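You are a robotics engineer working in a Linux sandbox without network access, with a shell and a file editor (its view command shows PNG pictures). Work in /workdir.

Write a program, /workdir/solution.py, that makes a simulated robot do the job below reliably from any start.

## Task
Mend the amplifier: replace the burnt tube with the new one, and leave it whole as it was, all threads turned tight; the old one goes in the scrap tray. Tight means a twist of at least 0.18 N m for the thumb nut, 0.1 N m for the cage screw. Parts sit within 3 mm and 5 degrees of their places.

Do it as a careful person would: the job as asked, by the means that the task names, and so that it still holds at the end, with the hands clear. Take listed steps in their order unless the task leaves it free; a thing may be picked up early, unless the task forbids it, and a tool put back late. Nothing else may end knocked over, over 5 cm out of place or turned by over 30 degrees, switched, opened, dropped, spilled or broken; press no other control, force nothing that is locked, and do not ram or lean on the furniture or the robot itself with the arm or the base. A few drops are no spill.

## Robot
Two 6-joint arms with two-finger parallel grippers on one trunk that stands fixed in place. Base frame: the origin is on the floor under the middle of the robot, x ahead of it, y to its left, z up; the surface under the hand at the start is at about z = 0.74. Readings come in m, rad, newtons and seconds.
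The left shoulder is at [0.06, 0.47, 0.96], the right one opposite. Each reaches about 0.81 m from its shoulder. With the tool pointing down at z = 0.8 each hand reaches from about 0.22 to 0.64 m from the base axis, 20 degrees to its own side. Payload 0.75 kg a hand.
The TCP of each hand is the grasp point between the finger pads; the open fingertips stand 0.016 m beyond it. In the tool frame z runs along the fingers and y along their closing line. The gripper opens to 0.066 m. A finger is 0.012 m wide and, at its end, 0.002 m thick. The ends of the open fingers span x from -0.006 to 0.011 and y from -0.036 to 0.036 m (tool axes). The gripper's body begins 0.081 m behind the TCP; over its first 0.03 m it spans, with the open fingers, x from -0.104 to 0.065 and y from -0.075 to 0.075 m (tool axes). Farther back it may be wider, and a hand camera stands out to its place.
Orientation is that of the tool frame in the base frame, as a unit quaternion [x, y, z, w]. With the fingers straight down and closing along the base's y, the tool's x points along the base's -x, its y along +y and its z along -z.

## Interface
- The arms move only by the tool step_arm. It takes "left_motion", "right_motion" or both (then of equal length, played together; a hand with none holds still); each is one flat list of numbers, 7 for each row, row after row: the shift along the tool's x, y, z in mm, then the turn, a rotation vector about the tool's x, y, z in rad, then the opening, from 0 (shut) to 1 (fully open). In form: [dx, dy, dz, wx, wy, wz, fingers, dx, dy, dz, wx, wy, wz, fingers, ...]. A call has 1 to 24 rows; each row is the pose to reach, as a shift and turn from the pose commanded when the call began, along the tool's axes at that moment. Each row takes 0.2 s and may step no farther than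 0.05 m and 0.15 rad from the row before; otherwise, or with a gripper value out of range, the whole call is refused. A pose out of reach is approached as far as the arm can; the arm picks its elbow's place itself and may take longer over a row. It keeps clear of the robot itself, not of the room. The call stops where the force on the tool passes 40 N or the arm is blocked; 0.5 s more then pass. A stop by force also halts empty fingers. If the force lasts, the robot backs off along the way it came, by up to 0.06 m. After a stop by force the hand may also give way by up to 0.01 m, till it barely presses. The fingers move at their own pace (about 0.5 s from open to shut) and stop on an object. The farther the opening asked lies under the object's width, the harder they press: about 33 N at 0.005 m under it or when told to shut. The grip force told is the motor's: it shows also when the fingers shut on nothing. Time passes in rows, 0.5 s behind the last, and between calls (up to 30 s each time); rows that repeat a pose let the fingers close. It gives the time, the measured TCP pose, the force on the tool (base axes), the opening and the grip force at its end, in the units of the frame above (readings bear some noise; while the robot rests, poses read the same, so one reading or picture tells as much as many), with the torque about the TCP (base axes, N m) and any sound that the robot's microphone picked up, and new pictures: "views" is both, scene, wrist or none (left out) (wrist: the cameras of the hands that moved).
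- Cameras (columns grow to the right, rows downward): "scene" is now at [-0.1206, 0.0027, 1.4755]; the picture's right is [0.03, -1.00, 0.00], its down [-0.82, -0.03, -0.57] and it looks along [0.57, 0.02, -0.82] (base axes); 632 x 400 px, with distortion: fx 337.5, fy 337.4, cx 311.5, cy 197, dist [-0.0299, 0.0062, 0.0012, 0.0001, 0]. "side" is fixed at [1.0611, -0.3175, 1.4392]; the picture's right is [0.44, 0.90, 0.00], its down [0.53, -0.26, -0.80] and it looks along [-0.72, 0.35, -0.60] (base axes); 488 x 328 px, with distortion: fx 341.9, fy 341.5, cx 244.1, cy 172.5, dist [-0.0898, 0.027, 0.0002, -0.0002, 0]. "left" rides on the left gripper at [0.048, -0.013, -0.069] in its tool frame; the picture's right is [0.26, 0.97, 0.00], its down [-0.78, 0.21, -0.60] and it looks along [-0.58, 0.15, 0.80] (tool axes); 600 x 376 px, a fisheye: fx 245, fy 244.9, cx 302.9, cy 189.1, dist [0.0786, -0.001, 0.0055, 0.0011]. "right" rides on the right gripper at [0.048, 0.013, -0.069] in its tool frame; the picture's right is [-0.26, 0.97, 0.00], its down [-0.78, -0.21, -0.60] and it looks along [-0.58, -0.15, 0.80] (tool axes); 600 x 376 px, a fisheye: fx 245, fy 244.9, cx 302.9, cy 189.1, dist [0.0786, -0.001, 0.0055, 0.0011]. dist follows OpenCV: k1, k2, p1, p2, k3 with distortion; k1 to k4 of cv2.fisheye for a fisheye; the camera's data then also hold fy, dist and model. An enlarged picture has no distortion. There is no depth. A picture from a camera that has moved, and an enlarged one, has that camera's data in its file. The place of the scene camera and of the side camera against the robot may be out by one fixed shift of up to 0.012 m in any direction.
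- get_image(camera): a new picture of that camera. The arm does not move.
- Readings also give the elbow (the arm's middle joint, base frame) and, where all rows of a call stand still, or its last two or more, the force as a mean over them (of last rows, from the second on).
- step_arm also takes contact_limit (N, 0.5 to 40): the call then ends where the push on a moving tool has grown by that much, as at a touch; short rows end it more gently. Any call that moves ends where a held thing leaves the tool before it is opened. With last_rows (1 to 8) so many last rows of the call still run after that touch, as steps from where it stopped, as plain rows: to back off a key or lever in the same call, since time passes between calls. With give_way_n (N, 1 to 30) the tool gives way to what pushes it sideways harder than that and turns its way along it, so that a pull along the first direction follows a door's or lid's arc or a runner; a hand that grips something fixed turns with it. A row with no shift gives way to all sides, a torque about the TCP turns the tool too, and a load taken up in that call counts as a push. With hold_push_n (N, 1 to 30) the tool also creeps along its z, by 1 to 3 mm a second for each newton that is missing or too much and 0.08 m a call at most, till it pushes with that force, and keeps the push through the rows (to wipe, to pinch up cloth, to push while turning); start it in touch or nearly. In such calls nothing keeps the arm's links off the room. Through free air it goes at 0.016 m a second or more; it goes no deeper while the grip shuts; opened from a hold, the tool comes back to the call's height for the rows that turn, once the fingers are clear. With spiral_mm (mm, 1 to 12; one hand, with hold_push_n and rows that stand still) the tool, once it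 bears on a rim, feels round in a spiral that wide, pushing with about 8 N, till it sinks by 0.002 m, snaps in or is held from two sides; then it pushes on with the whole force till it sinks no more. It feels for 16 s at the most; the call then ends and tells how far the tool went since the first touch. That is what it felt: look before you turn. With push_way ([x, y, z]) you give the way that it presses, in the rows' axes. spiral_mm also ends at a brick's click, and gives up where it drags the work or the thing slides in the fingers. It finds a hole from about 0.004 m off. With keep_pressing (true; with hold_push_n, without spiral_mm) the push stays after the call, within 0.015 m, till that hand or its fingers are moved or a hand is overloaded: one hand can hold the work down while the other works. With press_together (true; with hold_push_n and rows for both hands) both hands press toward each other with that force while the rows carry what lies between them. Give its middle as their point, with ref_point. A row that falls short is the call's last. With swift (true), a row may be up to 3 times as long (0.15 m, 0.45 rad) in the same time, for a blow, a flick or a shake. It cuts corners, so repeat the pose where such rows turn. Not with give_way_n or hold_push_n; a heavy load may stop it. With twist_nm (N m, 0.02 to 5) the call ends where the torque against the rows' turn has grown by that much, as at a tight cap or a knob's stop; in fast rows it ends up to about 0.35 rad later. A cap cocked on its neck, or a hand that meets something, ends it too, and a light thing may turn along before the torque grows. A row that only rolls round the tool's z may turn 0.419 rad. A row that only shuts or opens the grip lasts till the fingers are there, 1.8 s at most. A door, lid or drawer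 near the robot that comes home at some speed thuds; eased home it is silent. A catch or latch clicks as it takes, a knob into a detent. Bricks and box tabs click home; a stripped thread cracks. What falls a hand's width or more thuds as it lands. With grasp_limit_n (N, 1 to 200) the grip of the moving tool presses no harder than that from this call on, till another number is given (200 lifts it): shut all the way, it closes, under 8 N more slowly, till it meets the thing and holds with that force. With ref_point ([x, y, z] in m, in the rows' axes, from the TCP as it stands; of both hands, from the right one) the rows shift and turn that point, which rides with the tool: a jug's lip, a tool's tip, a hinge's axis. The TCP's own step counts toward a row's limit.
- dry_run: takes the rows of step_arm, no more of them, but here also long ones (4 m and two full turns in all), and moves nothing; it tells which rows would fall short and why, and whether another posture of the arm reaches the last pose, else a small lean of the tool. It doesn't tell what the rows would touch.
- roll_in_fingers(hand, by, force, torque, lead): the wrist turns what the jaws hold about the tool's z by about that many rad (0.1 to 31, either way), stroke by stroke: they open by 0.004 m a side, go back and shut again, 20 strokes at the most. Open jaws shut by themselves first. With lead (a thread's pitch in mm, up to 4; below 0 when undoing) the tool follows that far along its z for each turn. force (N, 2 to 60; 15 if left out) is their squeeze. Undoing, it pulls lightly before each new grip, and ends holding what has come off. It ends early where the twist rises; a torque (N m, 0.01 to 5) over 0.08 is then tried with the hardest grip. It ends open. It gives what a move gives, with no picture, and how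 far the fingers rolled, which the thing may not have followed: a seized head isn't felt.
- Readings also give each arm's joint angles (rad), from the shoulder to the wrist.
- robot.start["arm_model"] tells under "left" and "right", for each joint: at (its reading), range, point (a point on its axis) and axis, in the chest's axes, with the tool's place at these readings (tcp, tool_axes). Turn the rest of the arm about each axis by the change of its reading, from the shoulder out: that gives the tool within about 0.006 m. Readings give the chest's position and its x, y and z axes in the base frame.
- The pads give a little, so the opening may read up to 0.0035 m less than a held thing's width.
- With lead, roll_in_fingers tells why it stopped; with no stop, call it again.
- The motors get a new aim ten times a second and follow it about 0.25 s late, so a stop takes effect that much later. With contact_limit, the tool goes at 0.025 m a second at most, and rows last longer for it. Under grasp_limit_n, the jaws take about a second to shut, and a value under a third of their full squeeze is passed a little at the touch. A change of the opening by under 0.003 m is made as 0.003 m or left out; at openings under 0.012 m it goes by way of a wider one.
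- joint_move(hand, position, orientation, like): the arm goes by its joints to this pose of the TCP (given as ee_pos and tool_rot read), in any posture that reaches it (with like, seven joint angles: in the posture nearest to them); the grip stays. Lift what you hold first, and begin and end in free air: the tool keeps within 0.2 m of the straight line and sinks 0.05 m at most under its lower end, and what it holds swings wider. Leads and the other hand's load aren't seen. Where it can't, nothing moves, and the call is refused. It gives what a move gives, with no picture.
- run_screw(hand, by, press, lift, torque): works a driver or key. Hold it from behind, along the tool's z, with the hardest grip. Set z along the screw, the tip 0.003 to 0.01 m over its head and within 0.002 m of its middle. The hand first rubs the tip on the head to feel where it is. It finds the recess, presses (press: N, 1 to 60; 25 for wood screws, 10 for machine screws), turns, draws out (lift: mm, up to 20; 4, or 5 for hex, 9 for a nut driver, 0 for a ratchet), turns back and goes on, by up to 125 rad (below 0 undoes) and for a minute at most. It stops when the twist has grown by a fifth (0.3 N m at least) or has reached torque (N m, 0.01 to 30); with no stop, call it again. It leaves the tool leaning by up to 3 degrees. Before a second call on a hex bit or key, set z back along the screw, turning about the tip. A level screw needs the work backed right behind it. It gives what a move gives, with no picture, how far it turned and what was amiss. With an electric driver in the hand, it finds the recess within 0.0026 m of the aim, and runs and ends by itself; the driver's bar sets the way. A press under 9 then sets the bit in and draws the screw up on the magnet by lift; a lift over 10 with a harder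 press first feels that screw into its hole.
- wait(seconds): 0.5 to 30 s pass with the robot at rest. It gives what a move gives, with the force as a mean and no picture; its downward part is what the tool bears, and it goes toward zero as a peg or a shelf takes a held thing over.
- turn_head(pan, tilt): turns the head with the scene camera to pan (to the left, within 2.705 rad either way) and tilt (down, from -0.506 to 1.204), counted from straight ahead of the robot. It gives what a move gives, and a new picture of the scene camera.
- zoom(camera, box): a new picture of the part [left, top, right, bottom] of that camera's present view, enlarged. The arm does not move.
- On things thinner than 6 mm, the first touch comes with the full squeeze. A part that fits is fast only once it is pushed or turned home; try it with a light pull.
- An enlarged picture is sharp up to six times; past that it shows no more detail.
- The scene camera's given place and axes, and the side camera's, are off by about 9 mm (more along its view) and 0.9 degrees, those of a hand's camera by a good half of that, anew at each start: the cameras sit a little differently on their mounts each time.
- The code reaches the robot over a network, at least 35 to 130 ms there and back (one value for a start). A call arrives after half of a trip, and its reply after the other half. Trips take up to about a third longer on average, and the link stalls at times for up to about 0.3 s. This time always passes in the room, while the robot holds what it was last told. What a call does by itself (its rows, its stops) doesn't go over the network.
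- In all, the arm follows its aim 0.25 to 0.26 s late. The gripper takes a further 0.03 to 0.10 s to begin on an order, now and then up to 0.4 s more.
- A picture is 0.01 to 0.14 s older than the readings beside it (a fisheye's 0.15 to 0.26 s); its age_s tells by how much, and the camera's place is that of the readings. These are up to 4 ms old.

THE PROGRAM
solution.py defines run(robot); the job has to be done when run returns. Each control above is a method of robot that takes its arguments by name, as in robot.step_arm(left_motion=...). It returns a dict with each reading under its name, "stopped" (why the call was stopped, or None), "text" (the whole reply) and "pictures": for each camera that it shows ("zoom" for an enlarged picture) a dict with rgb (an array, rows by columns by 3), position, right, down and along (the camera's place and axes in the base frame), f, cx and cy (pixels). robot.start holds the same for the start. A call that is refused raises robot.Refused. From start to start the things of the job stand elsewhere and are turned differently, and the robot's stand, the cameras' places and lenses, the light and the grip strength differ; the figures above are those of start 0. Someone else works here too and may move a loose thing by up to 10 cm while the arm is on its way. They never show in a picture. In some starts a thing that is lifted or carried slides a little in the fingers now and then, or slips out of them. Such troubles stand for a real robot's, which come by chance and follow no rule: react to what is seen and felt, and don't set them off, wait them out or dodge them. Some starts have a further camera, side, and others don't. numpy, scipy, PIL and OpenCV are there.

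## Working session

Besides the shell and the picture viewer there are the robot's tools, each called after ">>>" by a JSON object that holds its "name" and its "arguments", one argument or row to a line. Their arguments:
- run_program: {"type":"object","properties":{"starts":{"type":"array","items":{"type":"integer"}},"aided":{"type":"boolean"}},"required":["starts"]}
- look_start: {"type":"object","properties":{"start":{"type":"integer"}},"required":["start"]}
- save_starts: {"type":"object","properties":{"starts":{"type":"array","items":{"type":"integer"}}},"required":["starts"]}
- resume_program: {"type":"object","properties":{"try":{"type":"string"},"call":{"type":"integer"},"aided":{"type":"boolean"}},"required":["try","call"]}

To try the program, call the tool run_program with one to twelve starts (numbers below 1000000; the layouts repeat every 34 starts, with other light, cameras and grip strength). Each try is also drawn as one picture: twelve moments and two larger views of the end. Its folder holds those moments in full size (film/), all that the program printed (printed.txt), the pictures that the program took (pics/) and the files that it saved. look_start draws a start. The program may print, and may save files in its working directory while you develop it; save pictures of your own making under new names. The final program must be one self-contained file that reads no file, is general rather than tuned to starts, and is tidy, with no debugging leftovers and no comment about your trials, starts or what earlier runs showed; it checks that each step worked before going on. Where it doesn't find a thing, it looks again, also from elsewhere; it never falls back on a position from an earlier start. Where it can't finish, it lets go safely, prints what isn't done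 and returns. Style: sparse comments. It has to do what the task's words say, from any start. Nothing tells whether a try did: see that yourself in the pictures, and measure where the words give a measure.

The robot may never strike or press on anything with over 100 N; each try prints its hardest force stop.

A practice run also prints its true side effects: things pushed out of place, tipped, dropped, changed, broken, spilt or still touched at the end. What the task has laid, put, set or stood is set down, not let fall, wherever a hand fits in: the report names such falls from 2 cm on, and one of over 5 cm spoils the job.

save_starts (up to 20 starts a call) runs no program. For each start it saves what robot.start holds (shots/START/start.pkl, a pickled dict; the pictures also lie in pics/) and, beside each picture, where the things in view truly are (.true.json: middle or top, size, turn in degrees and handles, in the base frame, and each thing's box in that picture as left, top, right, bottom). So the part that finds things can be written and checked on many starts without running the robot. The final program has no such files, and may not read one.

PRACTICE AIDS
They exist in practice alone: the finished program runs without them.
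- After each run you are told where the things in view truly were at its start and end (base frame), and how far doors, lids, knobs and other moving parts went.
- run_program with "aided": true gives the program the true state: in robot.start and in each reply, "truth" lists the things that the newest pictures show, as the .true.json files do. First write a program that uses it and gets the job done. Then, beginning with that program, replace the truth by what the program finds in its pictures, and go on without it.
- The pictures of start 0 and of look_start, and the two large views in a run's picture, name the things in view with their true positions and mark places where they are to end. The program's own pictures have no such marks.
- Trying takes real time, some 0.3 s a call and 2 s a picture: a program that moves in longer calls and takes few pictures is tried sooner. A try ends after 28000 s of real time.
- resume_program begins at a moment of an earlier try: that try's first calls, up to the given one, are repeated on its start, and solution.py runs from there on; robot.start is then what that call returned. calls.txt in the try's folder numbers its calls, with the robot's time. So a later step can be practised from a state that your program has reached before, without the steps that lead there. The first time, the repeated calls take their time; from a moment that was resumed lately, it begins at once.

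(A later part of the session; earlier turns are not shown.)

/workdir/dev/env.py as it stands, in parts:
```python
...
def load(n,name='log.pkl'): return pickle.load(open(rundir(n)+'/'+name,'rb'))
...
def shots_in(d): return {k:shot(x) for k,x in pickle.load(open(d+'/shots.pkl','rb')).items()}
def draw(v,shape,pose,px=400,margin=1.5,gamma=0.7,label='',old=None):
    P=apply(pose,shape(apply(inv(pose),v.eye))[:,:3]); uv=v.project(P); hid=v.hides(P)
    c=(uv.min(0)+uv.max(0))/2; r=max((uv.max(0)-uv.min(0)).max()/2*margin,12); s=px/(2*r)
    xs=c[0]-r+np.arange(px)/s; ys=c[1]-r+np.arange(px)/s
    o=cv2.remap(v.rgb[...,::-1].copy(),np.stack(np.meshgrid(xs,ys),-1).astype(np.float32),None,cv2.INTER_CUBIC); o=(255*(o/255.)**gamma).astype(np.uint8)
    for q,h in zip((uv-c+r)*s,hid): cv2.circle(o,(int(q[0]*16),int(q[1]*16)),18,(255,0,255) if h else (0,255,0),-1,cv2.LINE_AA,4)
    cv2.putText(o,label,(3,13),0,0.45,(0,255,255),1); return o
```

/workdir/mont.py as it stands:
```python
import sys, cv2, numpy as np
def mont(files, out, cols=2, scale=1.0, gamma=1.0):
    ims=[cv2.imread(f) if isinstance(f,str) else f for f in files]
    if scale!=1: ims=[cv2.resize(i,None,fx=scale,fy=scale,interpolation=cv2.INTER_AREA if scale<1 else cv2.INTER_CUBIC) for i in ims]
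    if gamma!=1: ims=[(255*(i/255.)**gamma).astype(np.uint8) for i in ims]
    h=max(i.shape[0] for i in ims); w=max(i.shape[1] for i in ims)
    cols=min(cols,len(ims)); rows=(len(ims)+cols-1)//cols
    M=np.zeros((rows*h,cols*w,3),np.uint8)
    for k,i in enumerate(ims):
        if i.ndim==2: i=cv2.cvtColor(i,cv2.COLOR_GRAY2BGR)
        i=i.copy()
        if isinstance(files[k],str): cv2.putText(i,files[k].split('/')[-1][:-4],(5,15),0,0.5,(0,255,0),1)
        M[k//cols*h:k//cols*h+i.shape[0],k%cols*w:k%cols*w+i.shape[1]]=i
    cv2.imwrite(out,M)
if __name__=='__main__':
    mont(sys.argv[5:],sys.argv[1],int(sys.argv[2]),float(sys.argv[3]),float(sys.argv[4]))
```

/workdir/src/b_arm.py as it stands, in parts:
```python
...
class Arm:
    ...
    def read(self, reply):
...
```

```bash
cd /workdir; r=089_start558; awk '/===== new/,0' runs/$r/log.txt | grep "^# \(room\|misses\|grip\|TROUBLE\|close\)" | cut -c1-330 | head -24; grep -n "def seat_room" -A22 src/g_job.py; for r in runs/089_* runs/088_*; do echo $r $(grep "^# room" $r/log.txt | awk '{printf "(%.1f %.1f) ", $3*1000, $4}' | cut -c1-100); done
```

```text
# close 0.4877921519371014
# grip 0.033 [ 25.7 -10.3] [[-0.489, 0.213, 0.846, -0.009], [-0.106, -0.977, 0.184, -0.002], [0.866, -0.0, 0.5, 0.001]]
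# misses [[-1.4, 6.2, -8.2], [-0.8, 5.0, -8.4], [0.2, -10.0, -8.2], [0.8, -22.4, -8.1], [0.4, -22.5, -8.2], [-0.7, -17.4, -7.9]] [ 0.162   1.076  -0.2638] [ 0.3929 -0.849  -0.574 ] 304 [0.2082 0.4898 0.8118 0.8262 0.8193 0.8182 0.7263]
# room 0.013128079572154798 0.6650753504689906 [ 0.0029 -0.0002  0.022 ]
# misses [[-0.8, 0.3, -9.4], [0.3, -2.4, -9.7], [0.5, -5.9, -9.8], [0.2, -16.0, -10.0], [-1.1, -19.5, -11.6], [-1.1, -9.6, -9.2]] [-0.9715  0.1428 -0.3346] [-0.0553  0.5559 -0.5015] 274 [0.0162 0.0082 0.0197 0.0471 0.0354 0.0132 0.0802 0.0706 0.0219 0.5604 0.5783 0.5857 0.6247 0.7408 0.2524]
# room 0.02123971994176546 0.6919986741390524 [ 0.0037 -0.0001  0.0231]
# misses [[0.3, -3.1, -9.6], [-0.2, -1.4, -11.5], [-0.3, -8.0, -9.8], [-1.3, -12.4, -9.9], [-0.8, -20.1, -9.7], [-0.2, -8.6, -9.8]] [ 0.6388 -0.1863 -0.4285] [ 0.3361 -0.3342 -0.5175] 274 [0.0059 0.0177 0.026  0.5733 0.5823 0.5831 0.6327 0.7572 0.2521]
# room 0.02105819969926442 0.5212984216262733 [ 0.0027 -0.0002  0.024 ]
# misses [[1.1, -9.2, -8.6], [-0.5, 2.2, -10.4], [-1.3, 4.5, -8.6], [-1.3, -8.7, -9.2], [0.3, -30.1, -8.9], [1.2, -21.6, -9.1]] [ 1.1744  0.8295 -0.099 ] [-0.0395 -0.9678 -0.6088] 274 [0.5517 0.5934 0.6259 0.6822 0.7203 0.7671 0.1149]
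# room 0.021100225715399924 0.8603405041292419 [ 0.0033 -0.      0.0218]
# TROUBLE the new tube does not sit well in the fingers Trouble ['fit_new:910', 'hand_to_left:856']
# misses [[-1.3, 3.8, -9.3], [0.4, -5.8, -9.4], [1.4, -35.2, -11.6], [1.2, -22.5, -11.2], [-1.0, -6.6, -9.8], [-1.5, -20.6, -9.6]] [ 1.6028  0.4793 -0.1581] [-0.481  -0.5025 -0.8251] 272 [0.0144 0.0303 0.4977 0.5834 0.6039 0.6029 0.6064 0.5711 0.0084 0.0105]
# room 0.01649247968320264 0.7778747406588629 [0.0029 0.0002 0.0224]
# misses [[-1.3, -5.6, -11.2], [-0.3, -0.7, -11.5], [0.4, 6.2, -11.6], [0.6, -10.9, -11.3], [-0.9, -21.0, -7.6], [-0.3, -24.3, -11.1]] [-0.6651 -0.3452 -0.2898] [-0.6956  0.469  -0.5376] 274 [0.0102 0.0292 0.015  0.0027 0.0307 0.5765 0.5839 0.5858 0.6249 0.7045 0.2606 0.0784]
# room 0.022560394867694716 0.8367938763273893 [ 0.0017 -0.0001  0.0254]
# misses [[1.4, -4.3, -8.9], [-0.5, 15.5, -11.1], [-1.9, 11.3, -9.3], [-2.2, -3.9, -9.5], [-0.3, -39.2, -9.1], [1.0, -25.0, -9.0]] [ 1.6503  0.8465 -0.4022] [ 0.1287 -1.5137 -0.4697] 274 [0.5865 0.5858 0.5915 0.5983 0.684  0.2928 0.0815]
# room 0.01842773879014159 1.3950197442115015 [ 0.0055 -0.0002  0.0235]
# misses [[0.8, -3.6, -9.6], [0.1, -2.1, -11.2], [-0.3, -7.2, -9.4], [-1.2, -6.6, -10.2], [-0.6, -26.9, -11.3], [0.0, -8.5, -9.4]] [ 0.863  -0.1819 -0.1981] [ 0.26   -0.4525 -0.5352] 274 [0.5804 0.5757 0.5772 0.5925 0.6427 0.7173 0.2325]
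# room 0.01994661551992645 0.48292553212148 [ 0.0052 -0.      0.0239]
# TROUBLE the new tube does not sit well in the fingers Trouble ['fit_new:910', 'hand_to_left:856']
# misses [[-2.0, 0.3, -10.2], [0.1, 12.9, -10.4], [0.7, 42.0, -11.4], [1.9, -29.9, -6.8], [-0.7, -36.4, -10.2], [-1.9, -39.0, -10.3]] [ 1.6029  0.9951 -0.3335] [ 1.8111 -1.1919 -0.4757] 274 [0.0037 0.0475 0.0208 0.0127 0.0381 0.0276 0.0081 0.0146 0.1183 0.5369 0.5441 0.5495 0.5495 0.5581]
# room 0.019782815615079517 2.049702140461192 [0.0015 0.0002 0.0229]
# misses [[-1.6, -0.6, -9.5], [0.2, 2.9, -10.0], [0.2, 34.8, -10.5], [0.4, -8.4, -10.1], [-0.5, -36.0, -9.8], [-2.0, -13.1, -9.8]] [-1.1621 -0.4256 -0.5689] [-1.2304  0.73   -0.1953] 266 [0.0123 0.0555 0.6012 0.5778 0.5769 0.5778 0.5787 0.0228 0.0075]
# room 0.022197808338376413 1.3725635943160097 [ 0.0025 -0.0001  0.0223]
585:    def seat_room(self, grip):
586-        """The room round the left hand at a pose on the socket's tube; none if it cannot get there."""
587-        socket = self.deck @ SOCKETS[self.burnt]
588-        others = amp_boxes(self.deck) + [box(self.deck @ SOCKETS[1 - self.burnt], (28, 28, 76), (0, 0, 38))]
589-        pose = socket @ grip
590-        return clearance(apply(pose, hand_points(GLASS + 0.012)), others) * all(self.left.reaches(moved(pose, Z * up), 0.15) for up in (0, 0.05))
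591-
592-    def seat_grip(self):
593-        return max((frame(rot(Z * turn)) @ END_GRIP for turn in np.arange(0, 2 * np.pi, np.pi / 8)), key=self.seat_room)
594-
595-    def pull_tube(self):
596-        arm, socket = self.left, self.deck @ SOCKETS[self.burnt]
597-        self.grasp(arm, socket @ self.seat_grip(), socket, GLASS, 0.034, 0.012)
598-        start = arm.pose
599-        for force in (8, 14, 20, 26, 32):
600-            arm.push(-force, hold=1)
601-            if (arm.pose - start)[2, 3] > 0.005:
602-                break
603-        else:
604-            arm.push(0)
605-            arm.let_go(GLASS + 0.012)
606-            raise Trouble('the tube does not come out')
607-        self.plugged = False
runs/089_start511 (17.5 0.9)
runs/089_start514 (0.0 1.9) (13.7 0.0)
runs/089_start518 (2.8 0.8) (17.5 0.2)
runs/089_start519 (17.0 0.8)
runs/089_start521 (15.0 1.9)
runs/089_start524 (12.8 0.8) (21.4 1.2) (21.5 1.0) (20.4 0.4)
runs/089_start525 (14.4 0.6)
runs/089_start531 (0.0 1.9) (18.8 1.0)
runs/089_start537 (0.0 0.2) (19.8 0.6)
runs/089_start541 (0.0 0.4) (13.3 0.6)
runs/089_start555 (16.9 2.0)
runs/089_start558 (13.1 0.7) (21.2 0.7) (21.1 0.5) (21.1 0.9) (16.5 0.8) (22.6 0.8) (18.4 1.4) (19.9 0.5) (19.8 2.0) (
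runs/088_start442 (8.5 1.6)
runs/088_start443 (15.7 2.4)
runs/088_start446
runs/088_start450 (16.4 0.8)
runs/088_start451 (15.6 1.7)
runs/088_start452 (20.5 0.4)
runs/088_start453 (13.2 1.4)
runs/088_start457 (14.7 0.8) (19.6 0.9)
runs/088_start460 (15.2 0.4)
runs/088_start467 (-0.0 4.2) (-0.4 0.3) (18.5 0.8)
runs/088_start473 (0.0 0.3) (16.1 0.5)
runs/088_start490 (16.3 0.7)
```

```bash
cd /workdir; r=089_start518; awk '/===== new/,/===== baron/' runs/$r/log.txt | grep "^# \(room\|grip\|TROUBLE\|close\|fit.* tube_shape v=1\)" | cut -c1-130 | head -70; grep -n "def find_tube" -A48 src/e_find.py
```

```text
# close 0.24434435877184407
# close 0.3271982643330484
# close 0.280066628432627
# close 0.2782714575878645
# close 0.3048729211257875
# fit1215 tube_shape v=1 at [ 338.4 -185.9  760.3] moved [-0.4 -0.4  0.7] [ 1.3  0.1 -0.1] merit 0.21
# close 0.12737359040384455
# close 0.27969620404427614
# close 0.22930706382015745
# close 0.31526842515649
# close 0.2666849471478788
# fit1346 tube_shape v=1 at [ 407.8 -656.6  759.2] moved [-1.1  1.5  0.5] [-0.1 -0.1 -1. ] merit 0.23
# close 0.29543379209831955
# fit1387 tube_shape v=1 at [ 337.6 -191.7  759.1] moved [-0.5  0.2 -0.5] [0.2 0.  0.3] merit 0.27
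# close 0.29376270258966763
# fit1424 tube_shape v=1 at [ 351.3 -636.1  758.8] moved [-1.6 -0.2 -0. ] [ 0.  -0.1  0.5] merit 0.15
# TROUBLE the tube is not in sight Trouble ['fit_new:909', 'pick_tube:784', 'locate_tube:737']
# close 0.2880725531840214
# fit1463 tube_shape v=1 at [ 361.5 -186.3  760.5] moved [1.1 1.3 0. ] [ 0.1 -0.7 -0.1] merit 0.16
# close 0.25248593587482526
# close 0.34898476959565883
# close 0.22787004443048184
# close 0.34861634796874946
# close 0.40454135692793847
# close 0.33386858731446317
# close 0.2601027214507537
# fit1642 tube_shape v=1 at [ 590.8 -588.4  756.7] moved [-1.2 -1.2 -0.2] [0.6 0.3 0.4] merit 0.08
# close 0.2880835728603545
# fit1677 tube_shape v=1 at [ 691.2 -429.2  754.8] moved [-0.6 -1.4  0. ] [-1.4 -0.  -0.3] merit 0.32
# close 0.29477757928605575
# fit1718 tube_shape v=1 at [ 337.6 -191.1  757.8] moved [-0.9 -1.7  0.5] [-0.4 -0.  -0.4] merit 0.28
# close 0.22535961072404614
# close 0.35684124179474325
# TROUBLE the tube is not in sight Trouble ['fit_new:909', 'pick_tube:784', 'locate_tube:737']
# close 0.3062672482578079
# fit1805 tube_shape v=1 at [ 365.4 -119.2  759.2] moved [-0.6 -1.1  0.3] [-0.4  0.   0.6] merit 0.30
# close 0.2382679890499431
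# close 0.3510104107371925
# close 0.3415482305490008
# close 0.3656780194547904
# close 0.32232942432931017
# close 0.35848925683987787
# close 0.304548621137188
# close 0.2628370721345875
# close 0.29784599710700826
# close 0.21973661636495612
# fit2048 tube_shape v=1 at [ 342.3 -637.   754.4] moved [ 0.5 -0.6 -0. ] [ 0.  -1.4 -0.2] merit 0.15
# close 0.307586602162309
# fit2089 tube_shape v=1 at [ 351.1 -171.8  751.2] moved [-0.5 -0.9 -0.7] [-0.5  0.   0.4] merit 0.30
# close 0.2643698642687043
# fit2126 tube_shape v=1 at [ 592.7 -587.1  756.3] moved [-0.2  1.1 -0.2] [-0.3 -0.1  0.5] merit 0.13
# TROUBLE the tube is not in sight Trouble ['fit_new:909', 'pick_tube:784', 'locate_tube:737']
# close 0.29541725804539104
# fit2167 tube_shape v=1 at [ 337.7 -191.6  758.9] moved [-0.9 -0.  -0.2] [ 1.   0.1 -0.4] merit 0.27
# close 0.2751767991667576
# fit2204 tube_shape v=1 at [ 281.6 -620.4  756. ] moved [ 0.5 -0.5  0.1] [-0.2  0.9 -0.4] merit 0.20
# close 0.3546228117062109
# close 0.18977382657768235
# close 0.2816338184794397
# fit2289 tube_shape v=1 at [ 690.8 -428.9  755.9] moved [-1.2 -0.8 -0.4] [ 0.8  0.  -0.6] merit 0.23
# close 0.23165905184051133
# fit2326 tube_shape v=1 at [ 593.1 -587.   756.7] moved [-0.4  0.2 -0. ] [-0.5 -0.3 -0.5] merit 0.07
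# close 0.21293485721882507
# close 0.2566521048170615
# fit2387 tube_shape v=1 at [376.5 -83.9 759.5] moved [-0.2 -1.5 -0.4] [ 0.1 -0.1  0. ] merit 0.16
# close 0.29030148466300054
# close 0.32201484488128296
# close 0.28963078141488396
# fit2488 tube_shape v=1 at [ 338.  -191.4  760.3] moved [-0.9  0.2 -0.2] [-0.  -0.   0.3] merit 0.27
# TROUBLE the tube is not in sight Trouble ['fit_new:909', 'pick_tube:784', 'locate_tube:737']
190:def find_tube(table, views, allowed):
191-    """A dark grey tube that lies on the table or stands in the block, and the merit of its fit."""
192-    dark = np.nan_to_num(-table.bright - 3 * (table.red + table.yellow), nan=1).clip(0, 1)
193-    wide = ndimage.minimum_filter(ndimage.uniform_filter(dark * ~table.amp, 3) > 0.5, 19)
194-    wide = ndimage.maximum_filter(wide, 21) | ndimage.binary_dilation(table.amp, iterations=4)
195-    guesses = [(M @ frame(rot(Z * turn) @ rot(Y * 1.66)) @ shift(0, 0, -0.033), (5, 8, 14), (18, 6, 0))
196-               for M in table.oblongs(dark * (allowed & ~wide), np.where(wide, 0.6, 1 - dark), 72, 22) for turn in (0, np.pi)]
197-    guesses += [(moved(M, Z * 0.004), (10, 10, 3), (0, 0, 0))
198-                for M in table.oblongs((table.yellow < 0.06) & allowed, (table.yellow > 0.08) & (table.bright > 0), 24, 24, 2)]
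199-    fits = [fit(tube_shape, fit(tube_shape, M, near, *limits, 1.4)[0], near, *np.multiply(limits, 0.6), 0.7)
200-            for M, *limits in guesses if len(near := facing(views, M[:3, 3], 4)) > 1]
201-    # The screwdriver's handle is grey as well, but has orange ends.
202-    orange = lambda M: (table.at(np.nan_to_num(table.red), apply(M, np.outer(np.linspace(-0.012, 0.078, 30), Z))) > 0.3).sum() > 1
203-    return max((found for found in fits if not orange(found[0])), key=lambda found: found[1], default=(None, 0.0))
204-
205-
206-def find_tray(table, views):
207-    """The middle of the yellow tray's rim, and the merit of its fit."""
208-    yellow = table.yellow > 0.4
209-    fits = [fit(tray_shape, M, near, (14, 14, 0), (0, 0, 8), 0.7)
210-            for M in table.oblongs(yellow, ~yellow, 110, 140, 2) if (near := facing(views, M[:3, 3], 5))]
211-    return max(fits, key=lambda found: found[1], default=(None, 0.0))
```

```bash
cd /workdir; rm -f v/a.png; grep -n "take_by_top\|fit.*tube_shape v=3" runs/089_start558/log.txt | awk -F: '$1>0' | sed -n 1,60p | grep -v "^.*l go\|roll<\|set_grip" | cut -c1-150 | sed -n 1,30p; awk '/===== new/,/===== baron/' runs/089_start518/log.txt | grep "^# \(grip\|close\|fit.* tube_shape v=1\)" | tail -4 | cut -c1-130; cd runs/089_start518/f; python ../../../mont.py ../../../v/a.png 4 1.0 1.0 1215_0.jpg 1387_0.jpg 1463_0.jpg 1718_0.jpg 1805_0.jpg 2089_0.jpg 2167_0.jpg 2488_0.jpg
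```

```text
1516:# fit1095 tube_shape v=3 at [ 411.1 -121.2  757.8] moved [ 3.9 -7.1 -0.2] [-0.5 -1.  -3.1] merit 0.27
1517:# fit1096 tube_shape v=3 at [ 411.1 -121.3  757.7] moved [ 0.  -0.1 -0.1] [-0.1 -0.   0.7] merit 0.26
1518:# fit1097 tube_shape v=3 at [362.8 -71.1 755.4] moved [ 6.   0.8 -2.6] [-1.5 -1.3 -3.4] merit 0.52
1519:# fit1098 tube_shape v=3 at [363.  -70.6 754.7] moved [ 0.2  0.5 -0.6] [ 0.2  0.2 -0.3] merit 0.49
1522:# fit1101 tube_shape v=3 at [ 393.6 -110.   755.8] moved [ 5.3 -2.1 -2.1] [0.3 1.7 5.8] merit 0.22
1523:# fit1102 tube_shape v=3 at [ 393.8 -110.1  754.8] moved [ 0.2 -0.1 -1. ] [-0.1  0.8  0.3] merit 0.21
1526:# fit1105 tube_shape v=3 at [376.3 -85.3 755.5] moved [ 4.1  5.6 -2.4] [-1.3  1.1 17.8] merit 0.31
1527:# fit1106 tube_shape v=3 at [377.  -84.6 754.8] moved [ 0.6  0.7 -0.8] [-0.4  0.5  6.6] merit 0.35
1562:353 692.9 zoom zoom<take_by_top<hand_to_left 
1564:355 695.0 zoom zoom<take_by_top<hand_to_left 
1566:357 697.0 zoom zoom<take_by_top<hand_to_left 
1567:# fit1114 tube_shape v=3 at [277.2  -3.9 993.3] moved [-1.   2.7 -1.4] [ 0.2  0.3 -0.3] merit 0.37
1568:# fit1115 tube_shape v=3 at [277.1  -1.4 996.4] moved [-1.2  2.3 -1.1] [ 0.3  1.  -1. ] merit 0.43
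1569:# fit1116 tube_shape v=3 at [277.1   2.2 999.3] moved [-1.2  3.1 -1. ] [ 1.5  0.9 -1. ] merit 0.45
1570:# fit1117 tube_shape v=3 at [ 277.3    5.7 1002.7] moved [-1.   3.7 -0.5] [ 0.9  0.8 -0.8] merit 0.49
1571:# fit1118 tube_shape v=3 at [ 277.7    7.  1004.6] moved [-0.6  2.2 -1.3] [-0.9 -0.   0. ] merit 0.51
1574:360 701.4 l place<hover<take_by_top n=7 tip=[ 276.9   42.3 1034.1] tilt=[ -0.3 -41.1] q6=2.080 bend=1.64 w=65.6 sq=0 F=[-0.2  0.2  5.3] 
1659:393 740.1 zoom zoom<take_by_top<hand_to_left 
1661:395 742.2 zoom zoom<take_by_top<hand_to_left 
1663:397 744.3 zoom zoom<take_by_top<hand_to_left 
1664:# fit1164 tube_shape v=3 at [279.5   2.5 982.3] moved [ 2.4  3.1 -0.8] [ 1.4 -0.9  1. ] merit 0.48
1665:# fit1165 tube_shape v=3 at [278.8   6.2 985.9] moved [1.7 3.8 0. ] [ 0.3  0.4 -0.4] merit 0.57
1666:# fit1166 tube_shape v=3 at [278.5   9.1 989.6] moved [1.5 3.9 0.9] [ 0.2  0.1 -0.1] merit 0.62
1667:# fit1167 tube_shape v=3 at [278.6   9.8 990.5] moved [ 1.6  1.8 -1. ] [-0.2  0.1 -0.1] merit 0.66
1668:# fit1168 tube_shape v=3 at [278.5  10.8 991.4] moved [ 1.7 -0.1 -2.9] [ 0.1  0.2 -0.3] merit 0.68
1671:400 748.7 l place<hover<take_by_top n=7 tip=[ 276.3   45.9 1018.9] tilt=[  0.6 -40.8] q6=2.203 bend=1.69 w=66.0 sq=0 F=[ 0.3 -0.7  6.2] 
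1673:401 750.6 l place<hover<take_by_top n=7 tip=[ 277.2   45.7 1021.9] tilt=[  0.7 -40.9] q6=2.211 bend=1.68 w=66.0 sq=0 F=[ 0.7 -1.6  6.3] 
1756:433 785.0 zoom zoom<take_by_top<hand_to_left 
1758:435 787.0 zoom zoom<take_by_top<hand_to_left 
1760:437 789.1 zoom zoom<take_by_top<hand_to_left 
# grip 0.026 [-0.6 -4.1] [[-0.0, 0.004, 1.0, -0.012], [0.0, -1.0, 0.004, -0.0], [1.0, -0.0, -0.0, 0.041]]
# close 0.46603311253790003
# fit2558 tube_shape v=1 at [ 369.2 -298.7  753.4] moved [-0.2 -1.5 -0.1] [ 1.3 -0.  -0.7] merit 0.48
# grip 0.033 [-0.  -2.8] [[-0.0, 0.001, 1.0, -0.009], [-0.0, -1.0, 0.001, -0.0], [1.0, 0.0, 0.0, 0.007]]
```

View /workdir/v/a.png

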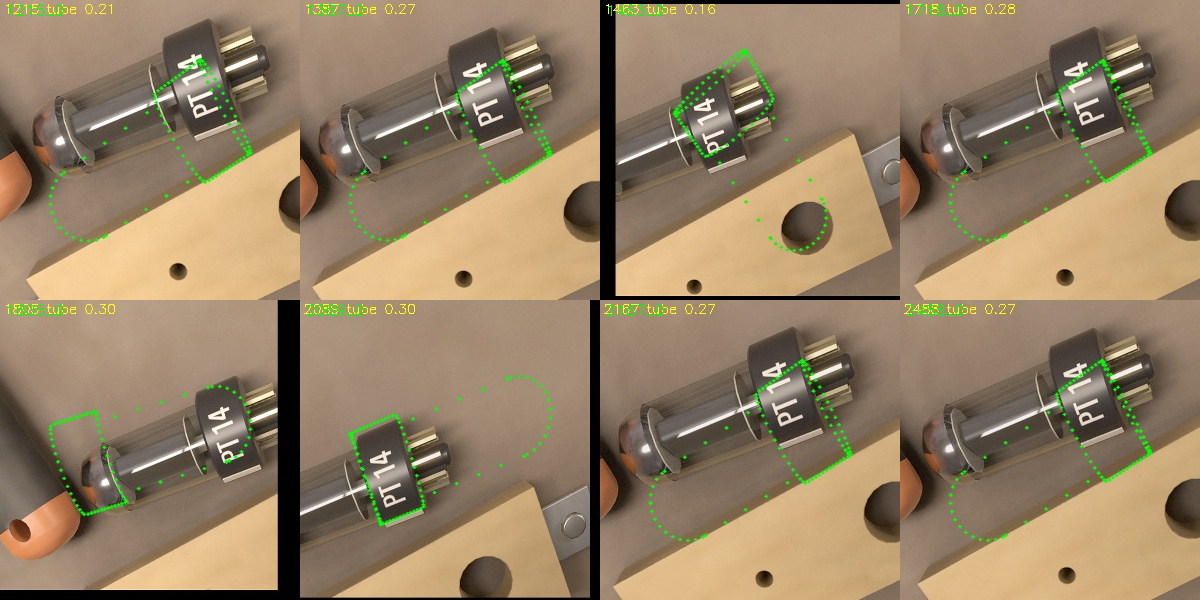

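```bash
cd /workdir; python - <<'E'
import glob,re,numpy as np
for d in sorted(glob.glob('runs/08[189]_*')):
    try: L=open(d+'/log.txt').read()
    except: continue
    if '===== new' not in L: continue
    L=L.split('===== new')[1].split('===== baron')[0]
    ms=[np.median(np.array(eval(m))[:,2]) for m in re.findall(r'# misses (\[\[.*?\]\])',L)]
    lines=L.splitlines(); tops=[]
    for i,l in enumerate(lines):
        if 'zoom<take_by_top' in l and 'tube_shape' in lines[i+1]:
            m=[float(x.split()[-1]) for x in lines[i+1:i+6]]; tops.append(f'{int(np.argmax(m))}:{max(m):.2f}')
    z=[(k,float(re.search(r'tip=\[(.*?)\]',l)[1].split()[2])) for l in lines for k in ('lower<insert','push<plug') if k in l]
    pull=re.search(r'set_grip<grasp<pull_tube n=1 tip=\[([^\]]*)\][^\n]*sq=[1-9]',open(d+'/log.txt').read())
    print(d[5:],int(d.split('start')[1])%34,'miss',np.round(ms[:5],1),tops[:4],'insert',[v for k,v in z if k[0]=='l'][:4],'push',[v for k,v in z if k[0]=='p'][-2:],'pull',pull and pull[1].split()[2])
E
```

```text
081_start351 11 miss [-6.  -5.3] ['2:0.55', '3:0.52'] insert [869.5, 864.8, 865.2, 858.9] push [857.6, 857.7] pull 855.1
081_start358 18 miss [-3.4 -3.2  2.6 -9.6 -1. ] ['2:0.52', '1:0.35', '2:0.38', '2:0.52'] insert [882.9, 880.4, 862.1, 861.7] push [860.9, 860.8] pull 858.8
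081_start367 27 miss [-3.  -3.6] ['1:0.49', '2:0.54'] insert [864.4, 861.6] push [860.6, 860.5] pull 858.1
081_start373 33 miss [-0.8 -1.8] ['2:0.64', '2:0.59'] insert [862.8, 861.1] push [861.2] pull 858.9
081_start405 31 miss [] [] insert [] push [] pull 854.4
081_start414 6 miss [-0.7 -2.7] ['2:0.62', '1:0.60'] insert [863.6, 860.6] push [860.5] pull 855.6
081_start416 8 miss [-0.3] ['1:0.62'] insert [862.1, 860.6] push [860.6] pull 855.9
081_start418 10 miss [0.2] ['1:0.57'] insert [860.2, 857.6] push [857.8] pull 854.8
081_start421 13 miss [-4.2] ['2:0.54'] insert [867.1, 861.6] push [860.2, 860.8] pull 857.1
081_start424 16 miss [-5.5] ['2:0.53'] insert [863.4, 861.0] push [860.7] pull 856.8
081_start425 17 miss [3.1] ['1:0.51'] insert [860.9, 859.6] push [859.7] pull 855.4
081_start427 19 miss [-3.6] ['2:0.55'] insert [865.2, 861.9] push [860.8, 861.2] pull 856.6
088_start442 0 miss [-2.3] ['2:0.58'] insert [863.9, 860.3] push [860.5] pull 857.1
088_start443 1 miss [-2.7] ['2:0.53'] insert [861.3, 859.2] push [859.2] pull 856.4
088_start450 8 miss [-0.3] ['2:0.64'] insert [863.0, 861.9] push [861.9] pull 858.4
088_start451 9 miss [-0.4] ['0:0.54'] insert [862.0, 860.3] push [859.3, 859.2] pull 857.6
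088_start452 10 miss [-2.4] ['2:0.53'] insert [863.9, 862.9] push [862.3, 862.5] pull 857.4
088_start453 11 miss [-2.] ['1:0.59'] insert [863.9, 863.0] push [861.7, 861.8] pull 860.2
088_start457 15 miss [-7.6 -5. ] ['2:0.59', '2:0.63'] insert [867.5, 861.8] push [860.5, 860.8] pull 859.8
088_start460 18 miss [-2.8] ['2:0.54'] insert [870.0, 864.5] push [863.5, 863.5] pull 858.4
088_start467 25 miss [-5.3 -1.7 -1.4] ['4:0.53', '2:0.60', '2:0.61'] insert [862.5, 861.0] push [861.1] pull 856.7
088_start473 31 miss [ 1. -1.] ['1:0.64', '2:0.61'] insert [861.2, 859.3] push [859.6] pull 854.2
088_start490 14 miss [-1.8] ['3:0.46'] insert [864.6, 861.3] push [860.3, 860.7] pull 859.2
089_start511 1 miss [-6.9] ['3:0.55'] insert [868.3, 863.8] push [862.6, 862.7] pull 858.1
089_start514 4 miss [-1.1  0.6] ['0:0.63', '1:0.58'] insert [861.1, 859.7] push [859.9] pull 855.4
089_start518 8 miss [1.2 2.2] ['1:0.66', '1:0.69'] insert [860.5, 859.1] push [859.2] pull 857.4
089_start519 9 miss [0.9] ['0:0.53'] insert [860.7, 859.2] push [859.3] pull 857.1
089_start521 11 miss [-0.8] ['2:0.50'] insert [863.0, 862.5] push [861.3, 861.5] pull 857.
089_start524 14 miss [-6.9 -8.6 -8.4 -6.8] ['3:0.51', '3:0.53', '3:0.53', '2:0.58'] insert [867.7, 860.9] push [858.0, 858.4] pull 858.7
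089_start525 15 miss [-6.9] ['3:0.53'] insert [869.2, 862.8] push [861.9, 862.1] pull 858.2
089_start531 21 miss [-1.8 -1. ] ['0:0.54', '1:0.51'] insert [861.3, 860.5] push [859.8, 859.7] pull 856.6
089_start537 27 miss [-0.8 -4.6] ['2:0.53', '2:0.56'] insert [867.5, 863.6] push [862.6, 862.4] pull 857.3
089_start541 31 miss [ 2.6 -0.4] ['1:0.60', '1:0.56'] insert [859.8, 858.0] push [858.2] pull 856.
089_start555 11 miss [-1.3] ['2:0.52'] insert [863.7, 862.7] push [861.8, 861.9] pull 857.3
089_start558 14 miss [-8.2 -9.8 -9.8 -9.  -9.7] ['4:0.51', '4:0.68', '3:0.65', '3:0.64'] insert [] push [] pull 858.3
```

```bash
cd /workdir; rm -f v/a.png; grep -n "fit.*tube_foot" runs/089_start558/log.txt | awk -F: '$1>1660' | head -42 | awk 'NR%6==2' | cut -c1-140; python - <<'E'
exec(open('/workdir/dev/env.py').read())
d='runs/089_start558'; F=pickle.load(open(d+'/fits.pkl','rb')); S=shots_in(d)
k=[i for i,f in enumerate(F) if f['name']=='tube_foot_shape']; print(len(k),k[:3])
ks=[i for i,f in enumerate(F) if f['name']=='tube_shape' and len(f['views'])==3 and f['pose'][2,3]>0.95]
print(ks[:12])
ims=[]
f=F[ks[9]]
for vid in f['views']: ims.append(draw(S[vid],tube_shape,f['pose'],400))
nxt=[i for i in k if i>ks[9]]
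for j in (2,8,14):
    g=F[nxt[j]]; v=S[g['views'][0]]; ims.append(draw(v,tube_shape,g['pose'],400,1.8))
cv2.imwrite('v/a.png',np.vstack([np.hstack(ims[:3]),np.hstack(ims[3:])]))
E
```

```text
1681:# fit1170 tube_foot_shape v=1 at [280.6   8.3 988.2] moved [-0.8  1.1  1.7] [ 0. -0.  0.] merit 0.47
1689:# fit1176 tube_foot_shape v=1 at [276.1   8.1 987.8] moved [0.2 1.2 1.3] [-0.  0. -0.] merit 0.41
1697:# fit1182 tube_foot_shape v=1 at [274.7  11.  984.1] moved [0.8 0.5 1.7] [ 0.1 -0.5  0.5] merit 0.44
1705:# fit1188 tube_foot_shape v=1 at [275.9  12.9 982.5] moved [ 0.6 -0.3  2.9] [ 0.2 -0.9  0.9] merit 0.42
1713:# fit1194 tube_foot_shape v=1 at [278.1  15.3 978.2] moved [-1.7  2.4 -1.5] [ 0.1 -0.7  0.7] merit 0.41
1721:# fit1200 tube_foot_shape v=1 at [280.9   7.4 980.5] moved [-1.  -2.9 -1.6] [ 0.  -0.4  0.4] merit 0.61
1733:# fit1206 tube_foot_shape v=1 at [278.4   8.6 971.9] moved [-0.1  3.9  1.1] [ 0.2 -1.2  1.2] merit 0.47
909 [1062, 1063, 1064]
[1114, 1115, 1116, 1117, 1118, 1164, 1165, 1166, 1167, 1168, 1214, 1215]
```

View /workdir/v/a.png

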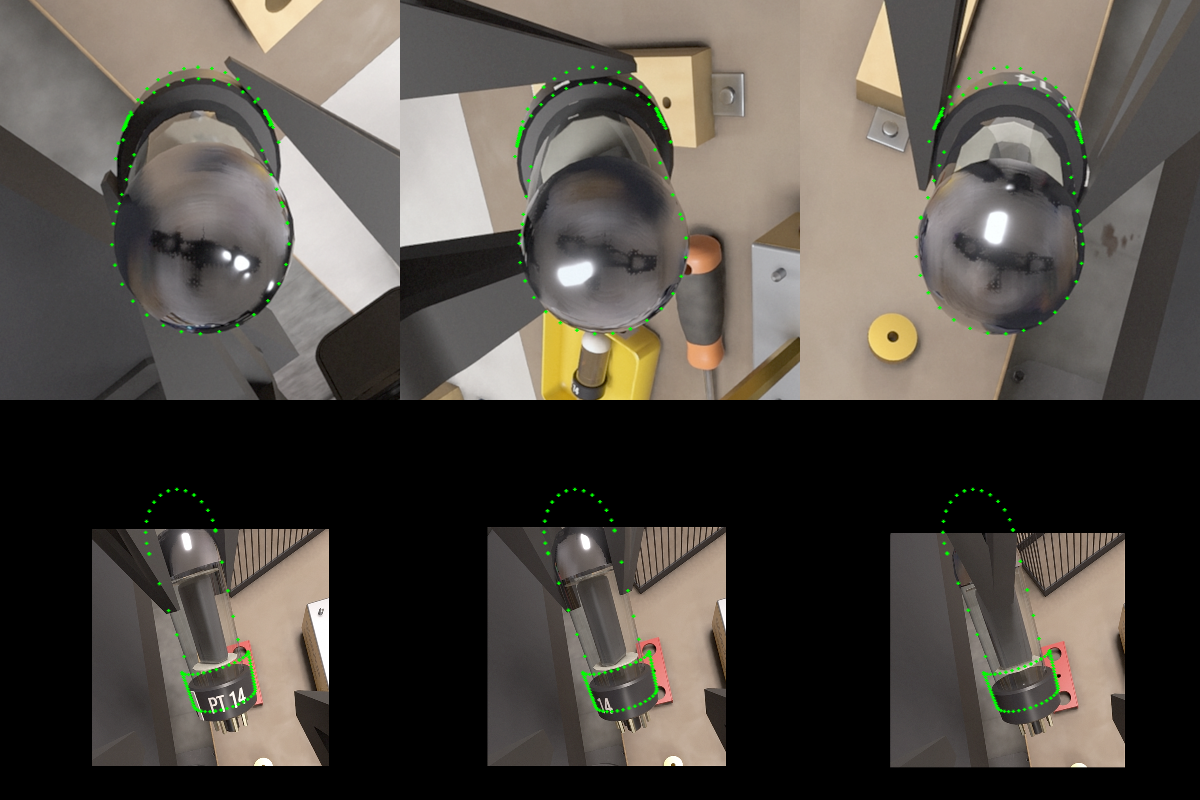

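```bash
cd /workdir; ls; wc -l src/*.py; grep -n "def " src/g_job.py
```

```text
__pycache__
build.py
dev
mont.py
old
pics
runs
shots
solution.py
src
start0
v
   278 src/a_geom.py
   395 src/b_arm.py
    76 src/c_calib.py
   121 src/d_fit.py
   119 src/d_parts.py
   211 src/e_find.py
   117 src/f_thread.py
   976 src/g_job.py
    12 src/h_run.py
  2305 total
22:    def __init__(self, robot):
31:    def calibrate(self):
50:    def rest(self, arm):
53:    def survey(self, arm):
67:    def find_amp(self):
80:    def look_round(self, arm, shape, guess, top, radius):
98:    def thread_of(self, post):
118:    def undo_screw(self, post, spare=0.4):
123:    def do_screw(self, post):
128:    def check_rise(self, thread, shape, tight, rise):
139:    def obstacles(self, arm, but=None):
144:    def parking(self, part, grips, boxes):
150:        def cost(pose, room):
155:        def suits(tool, spare):
167:    def grasp(self, arm, pose, part, width, clear, spare=0.016, within=1.2 * MM):
184:    def elbow_room(self):
188:    def cage_way(self, end):
201:    def park(self, part):
220:    def on_table(self, part):
232:    def lift(self, part):
235:    def take_off(self, part):
243:    def obtain(self, part):
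250:    def look_about(self, arm, point, height):
264:    def table_in(self, arm, views, z):
267:    def spot_part(self, part, views):
283:    def find_part(self, part):
296:    def grip_on(self, part, lying, usual):
311:    def move_cage(self):
319:    def fetch(self, part):
341:    def in_hand(self, part, guess, *ranges):
349:    def sits_well(self, part):
358:    def pull_off_stud(self, part, pose):
371:    def put_over_stud(self, part, entry):
386:    def insert(self, arm, pose, point, entry, depth=0.0):
397:    def front_view(self, cage):
401:    def end_view(self, cage):
410:    def note_seat(self):
427:    def see_cage(self, closely=True):
442:    def lift_cage(self):
460:    def screws_enter(self, goal):
476:    def line_up_cage(self):
498:    def cage_on(self):
525:    def lift_nut(self):
544:    def nut_on(self):
548:    def do_nut(self):
556:    def bar_grip(self):
560:    def lift_bar(self):
567:    def bar_on(self):
573:    def tube_tops(self):
579:    def find_burnt(self):
585:    def seat_room(self, grip):
592:    def seat_grip(self):
595:    def pull_tube(self):
610:    def present(self, arm):
615:    def see_tube(self, shape, guess, views, shifts, turns, grain=0.3):
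623:    def side_view(self, tube):
626:    def take_by_base(self):
646:    def withdraw(self, arm, back=0.05):
650:    def hand_to_right(self):
656:    def bring_down(self, spots, boxes, width):
676:    def lay_down(self, width):
684:    def first_possible(self, arm, ways):
694:    def locate_tray(self):
709:    def scrap_tube(self):
724:    def locate_tube(self, views, skip):
750:    def tube_grips(self, tube, table):
774:    def take_up(self, tube, table):
786:    def last_views(self):
791:    def pick_tube(self):
801:    def take_by_top(self, grip=None):
826:    def inspect_tube(self):
851:    def hand_to_left(self):
869:    def plug_tube(self):
888:    def key_turn(self):
899:    def scrap_burnt(self):
915:    def fit_new(self):
934:    def steps(self):
943:    def attempt(self, text, step, tries=5):
956:    def back_off(self):
968:    def empty_hands(self):
974:    def clear_hands(self):
```

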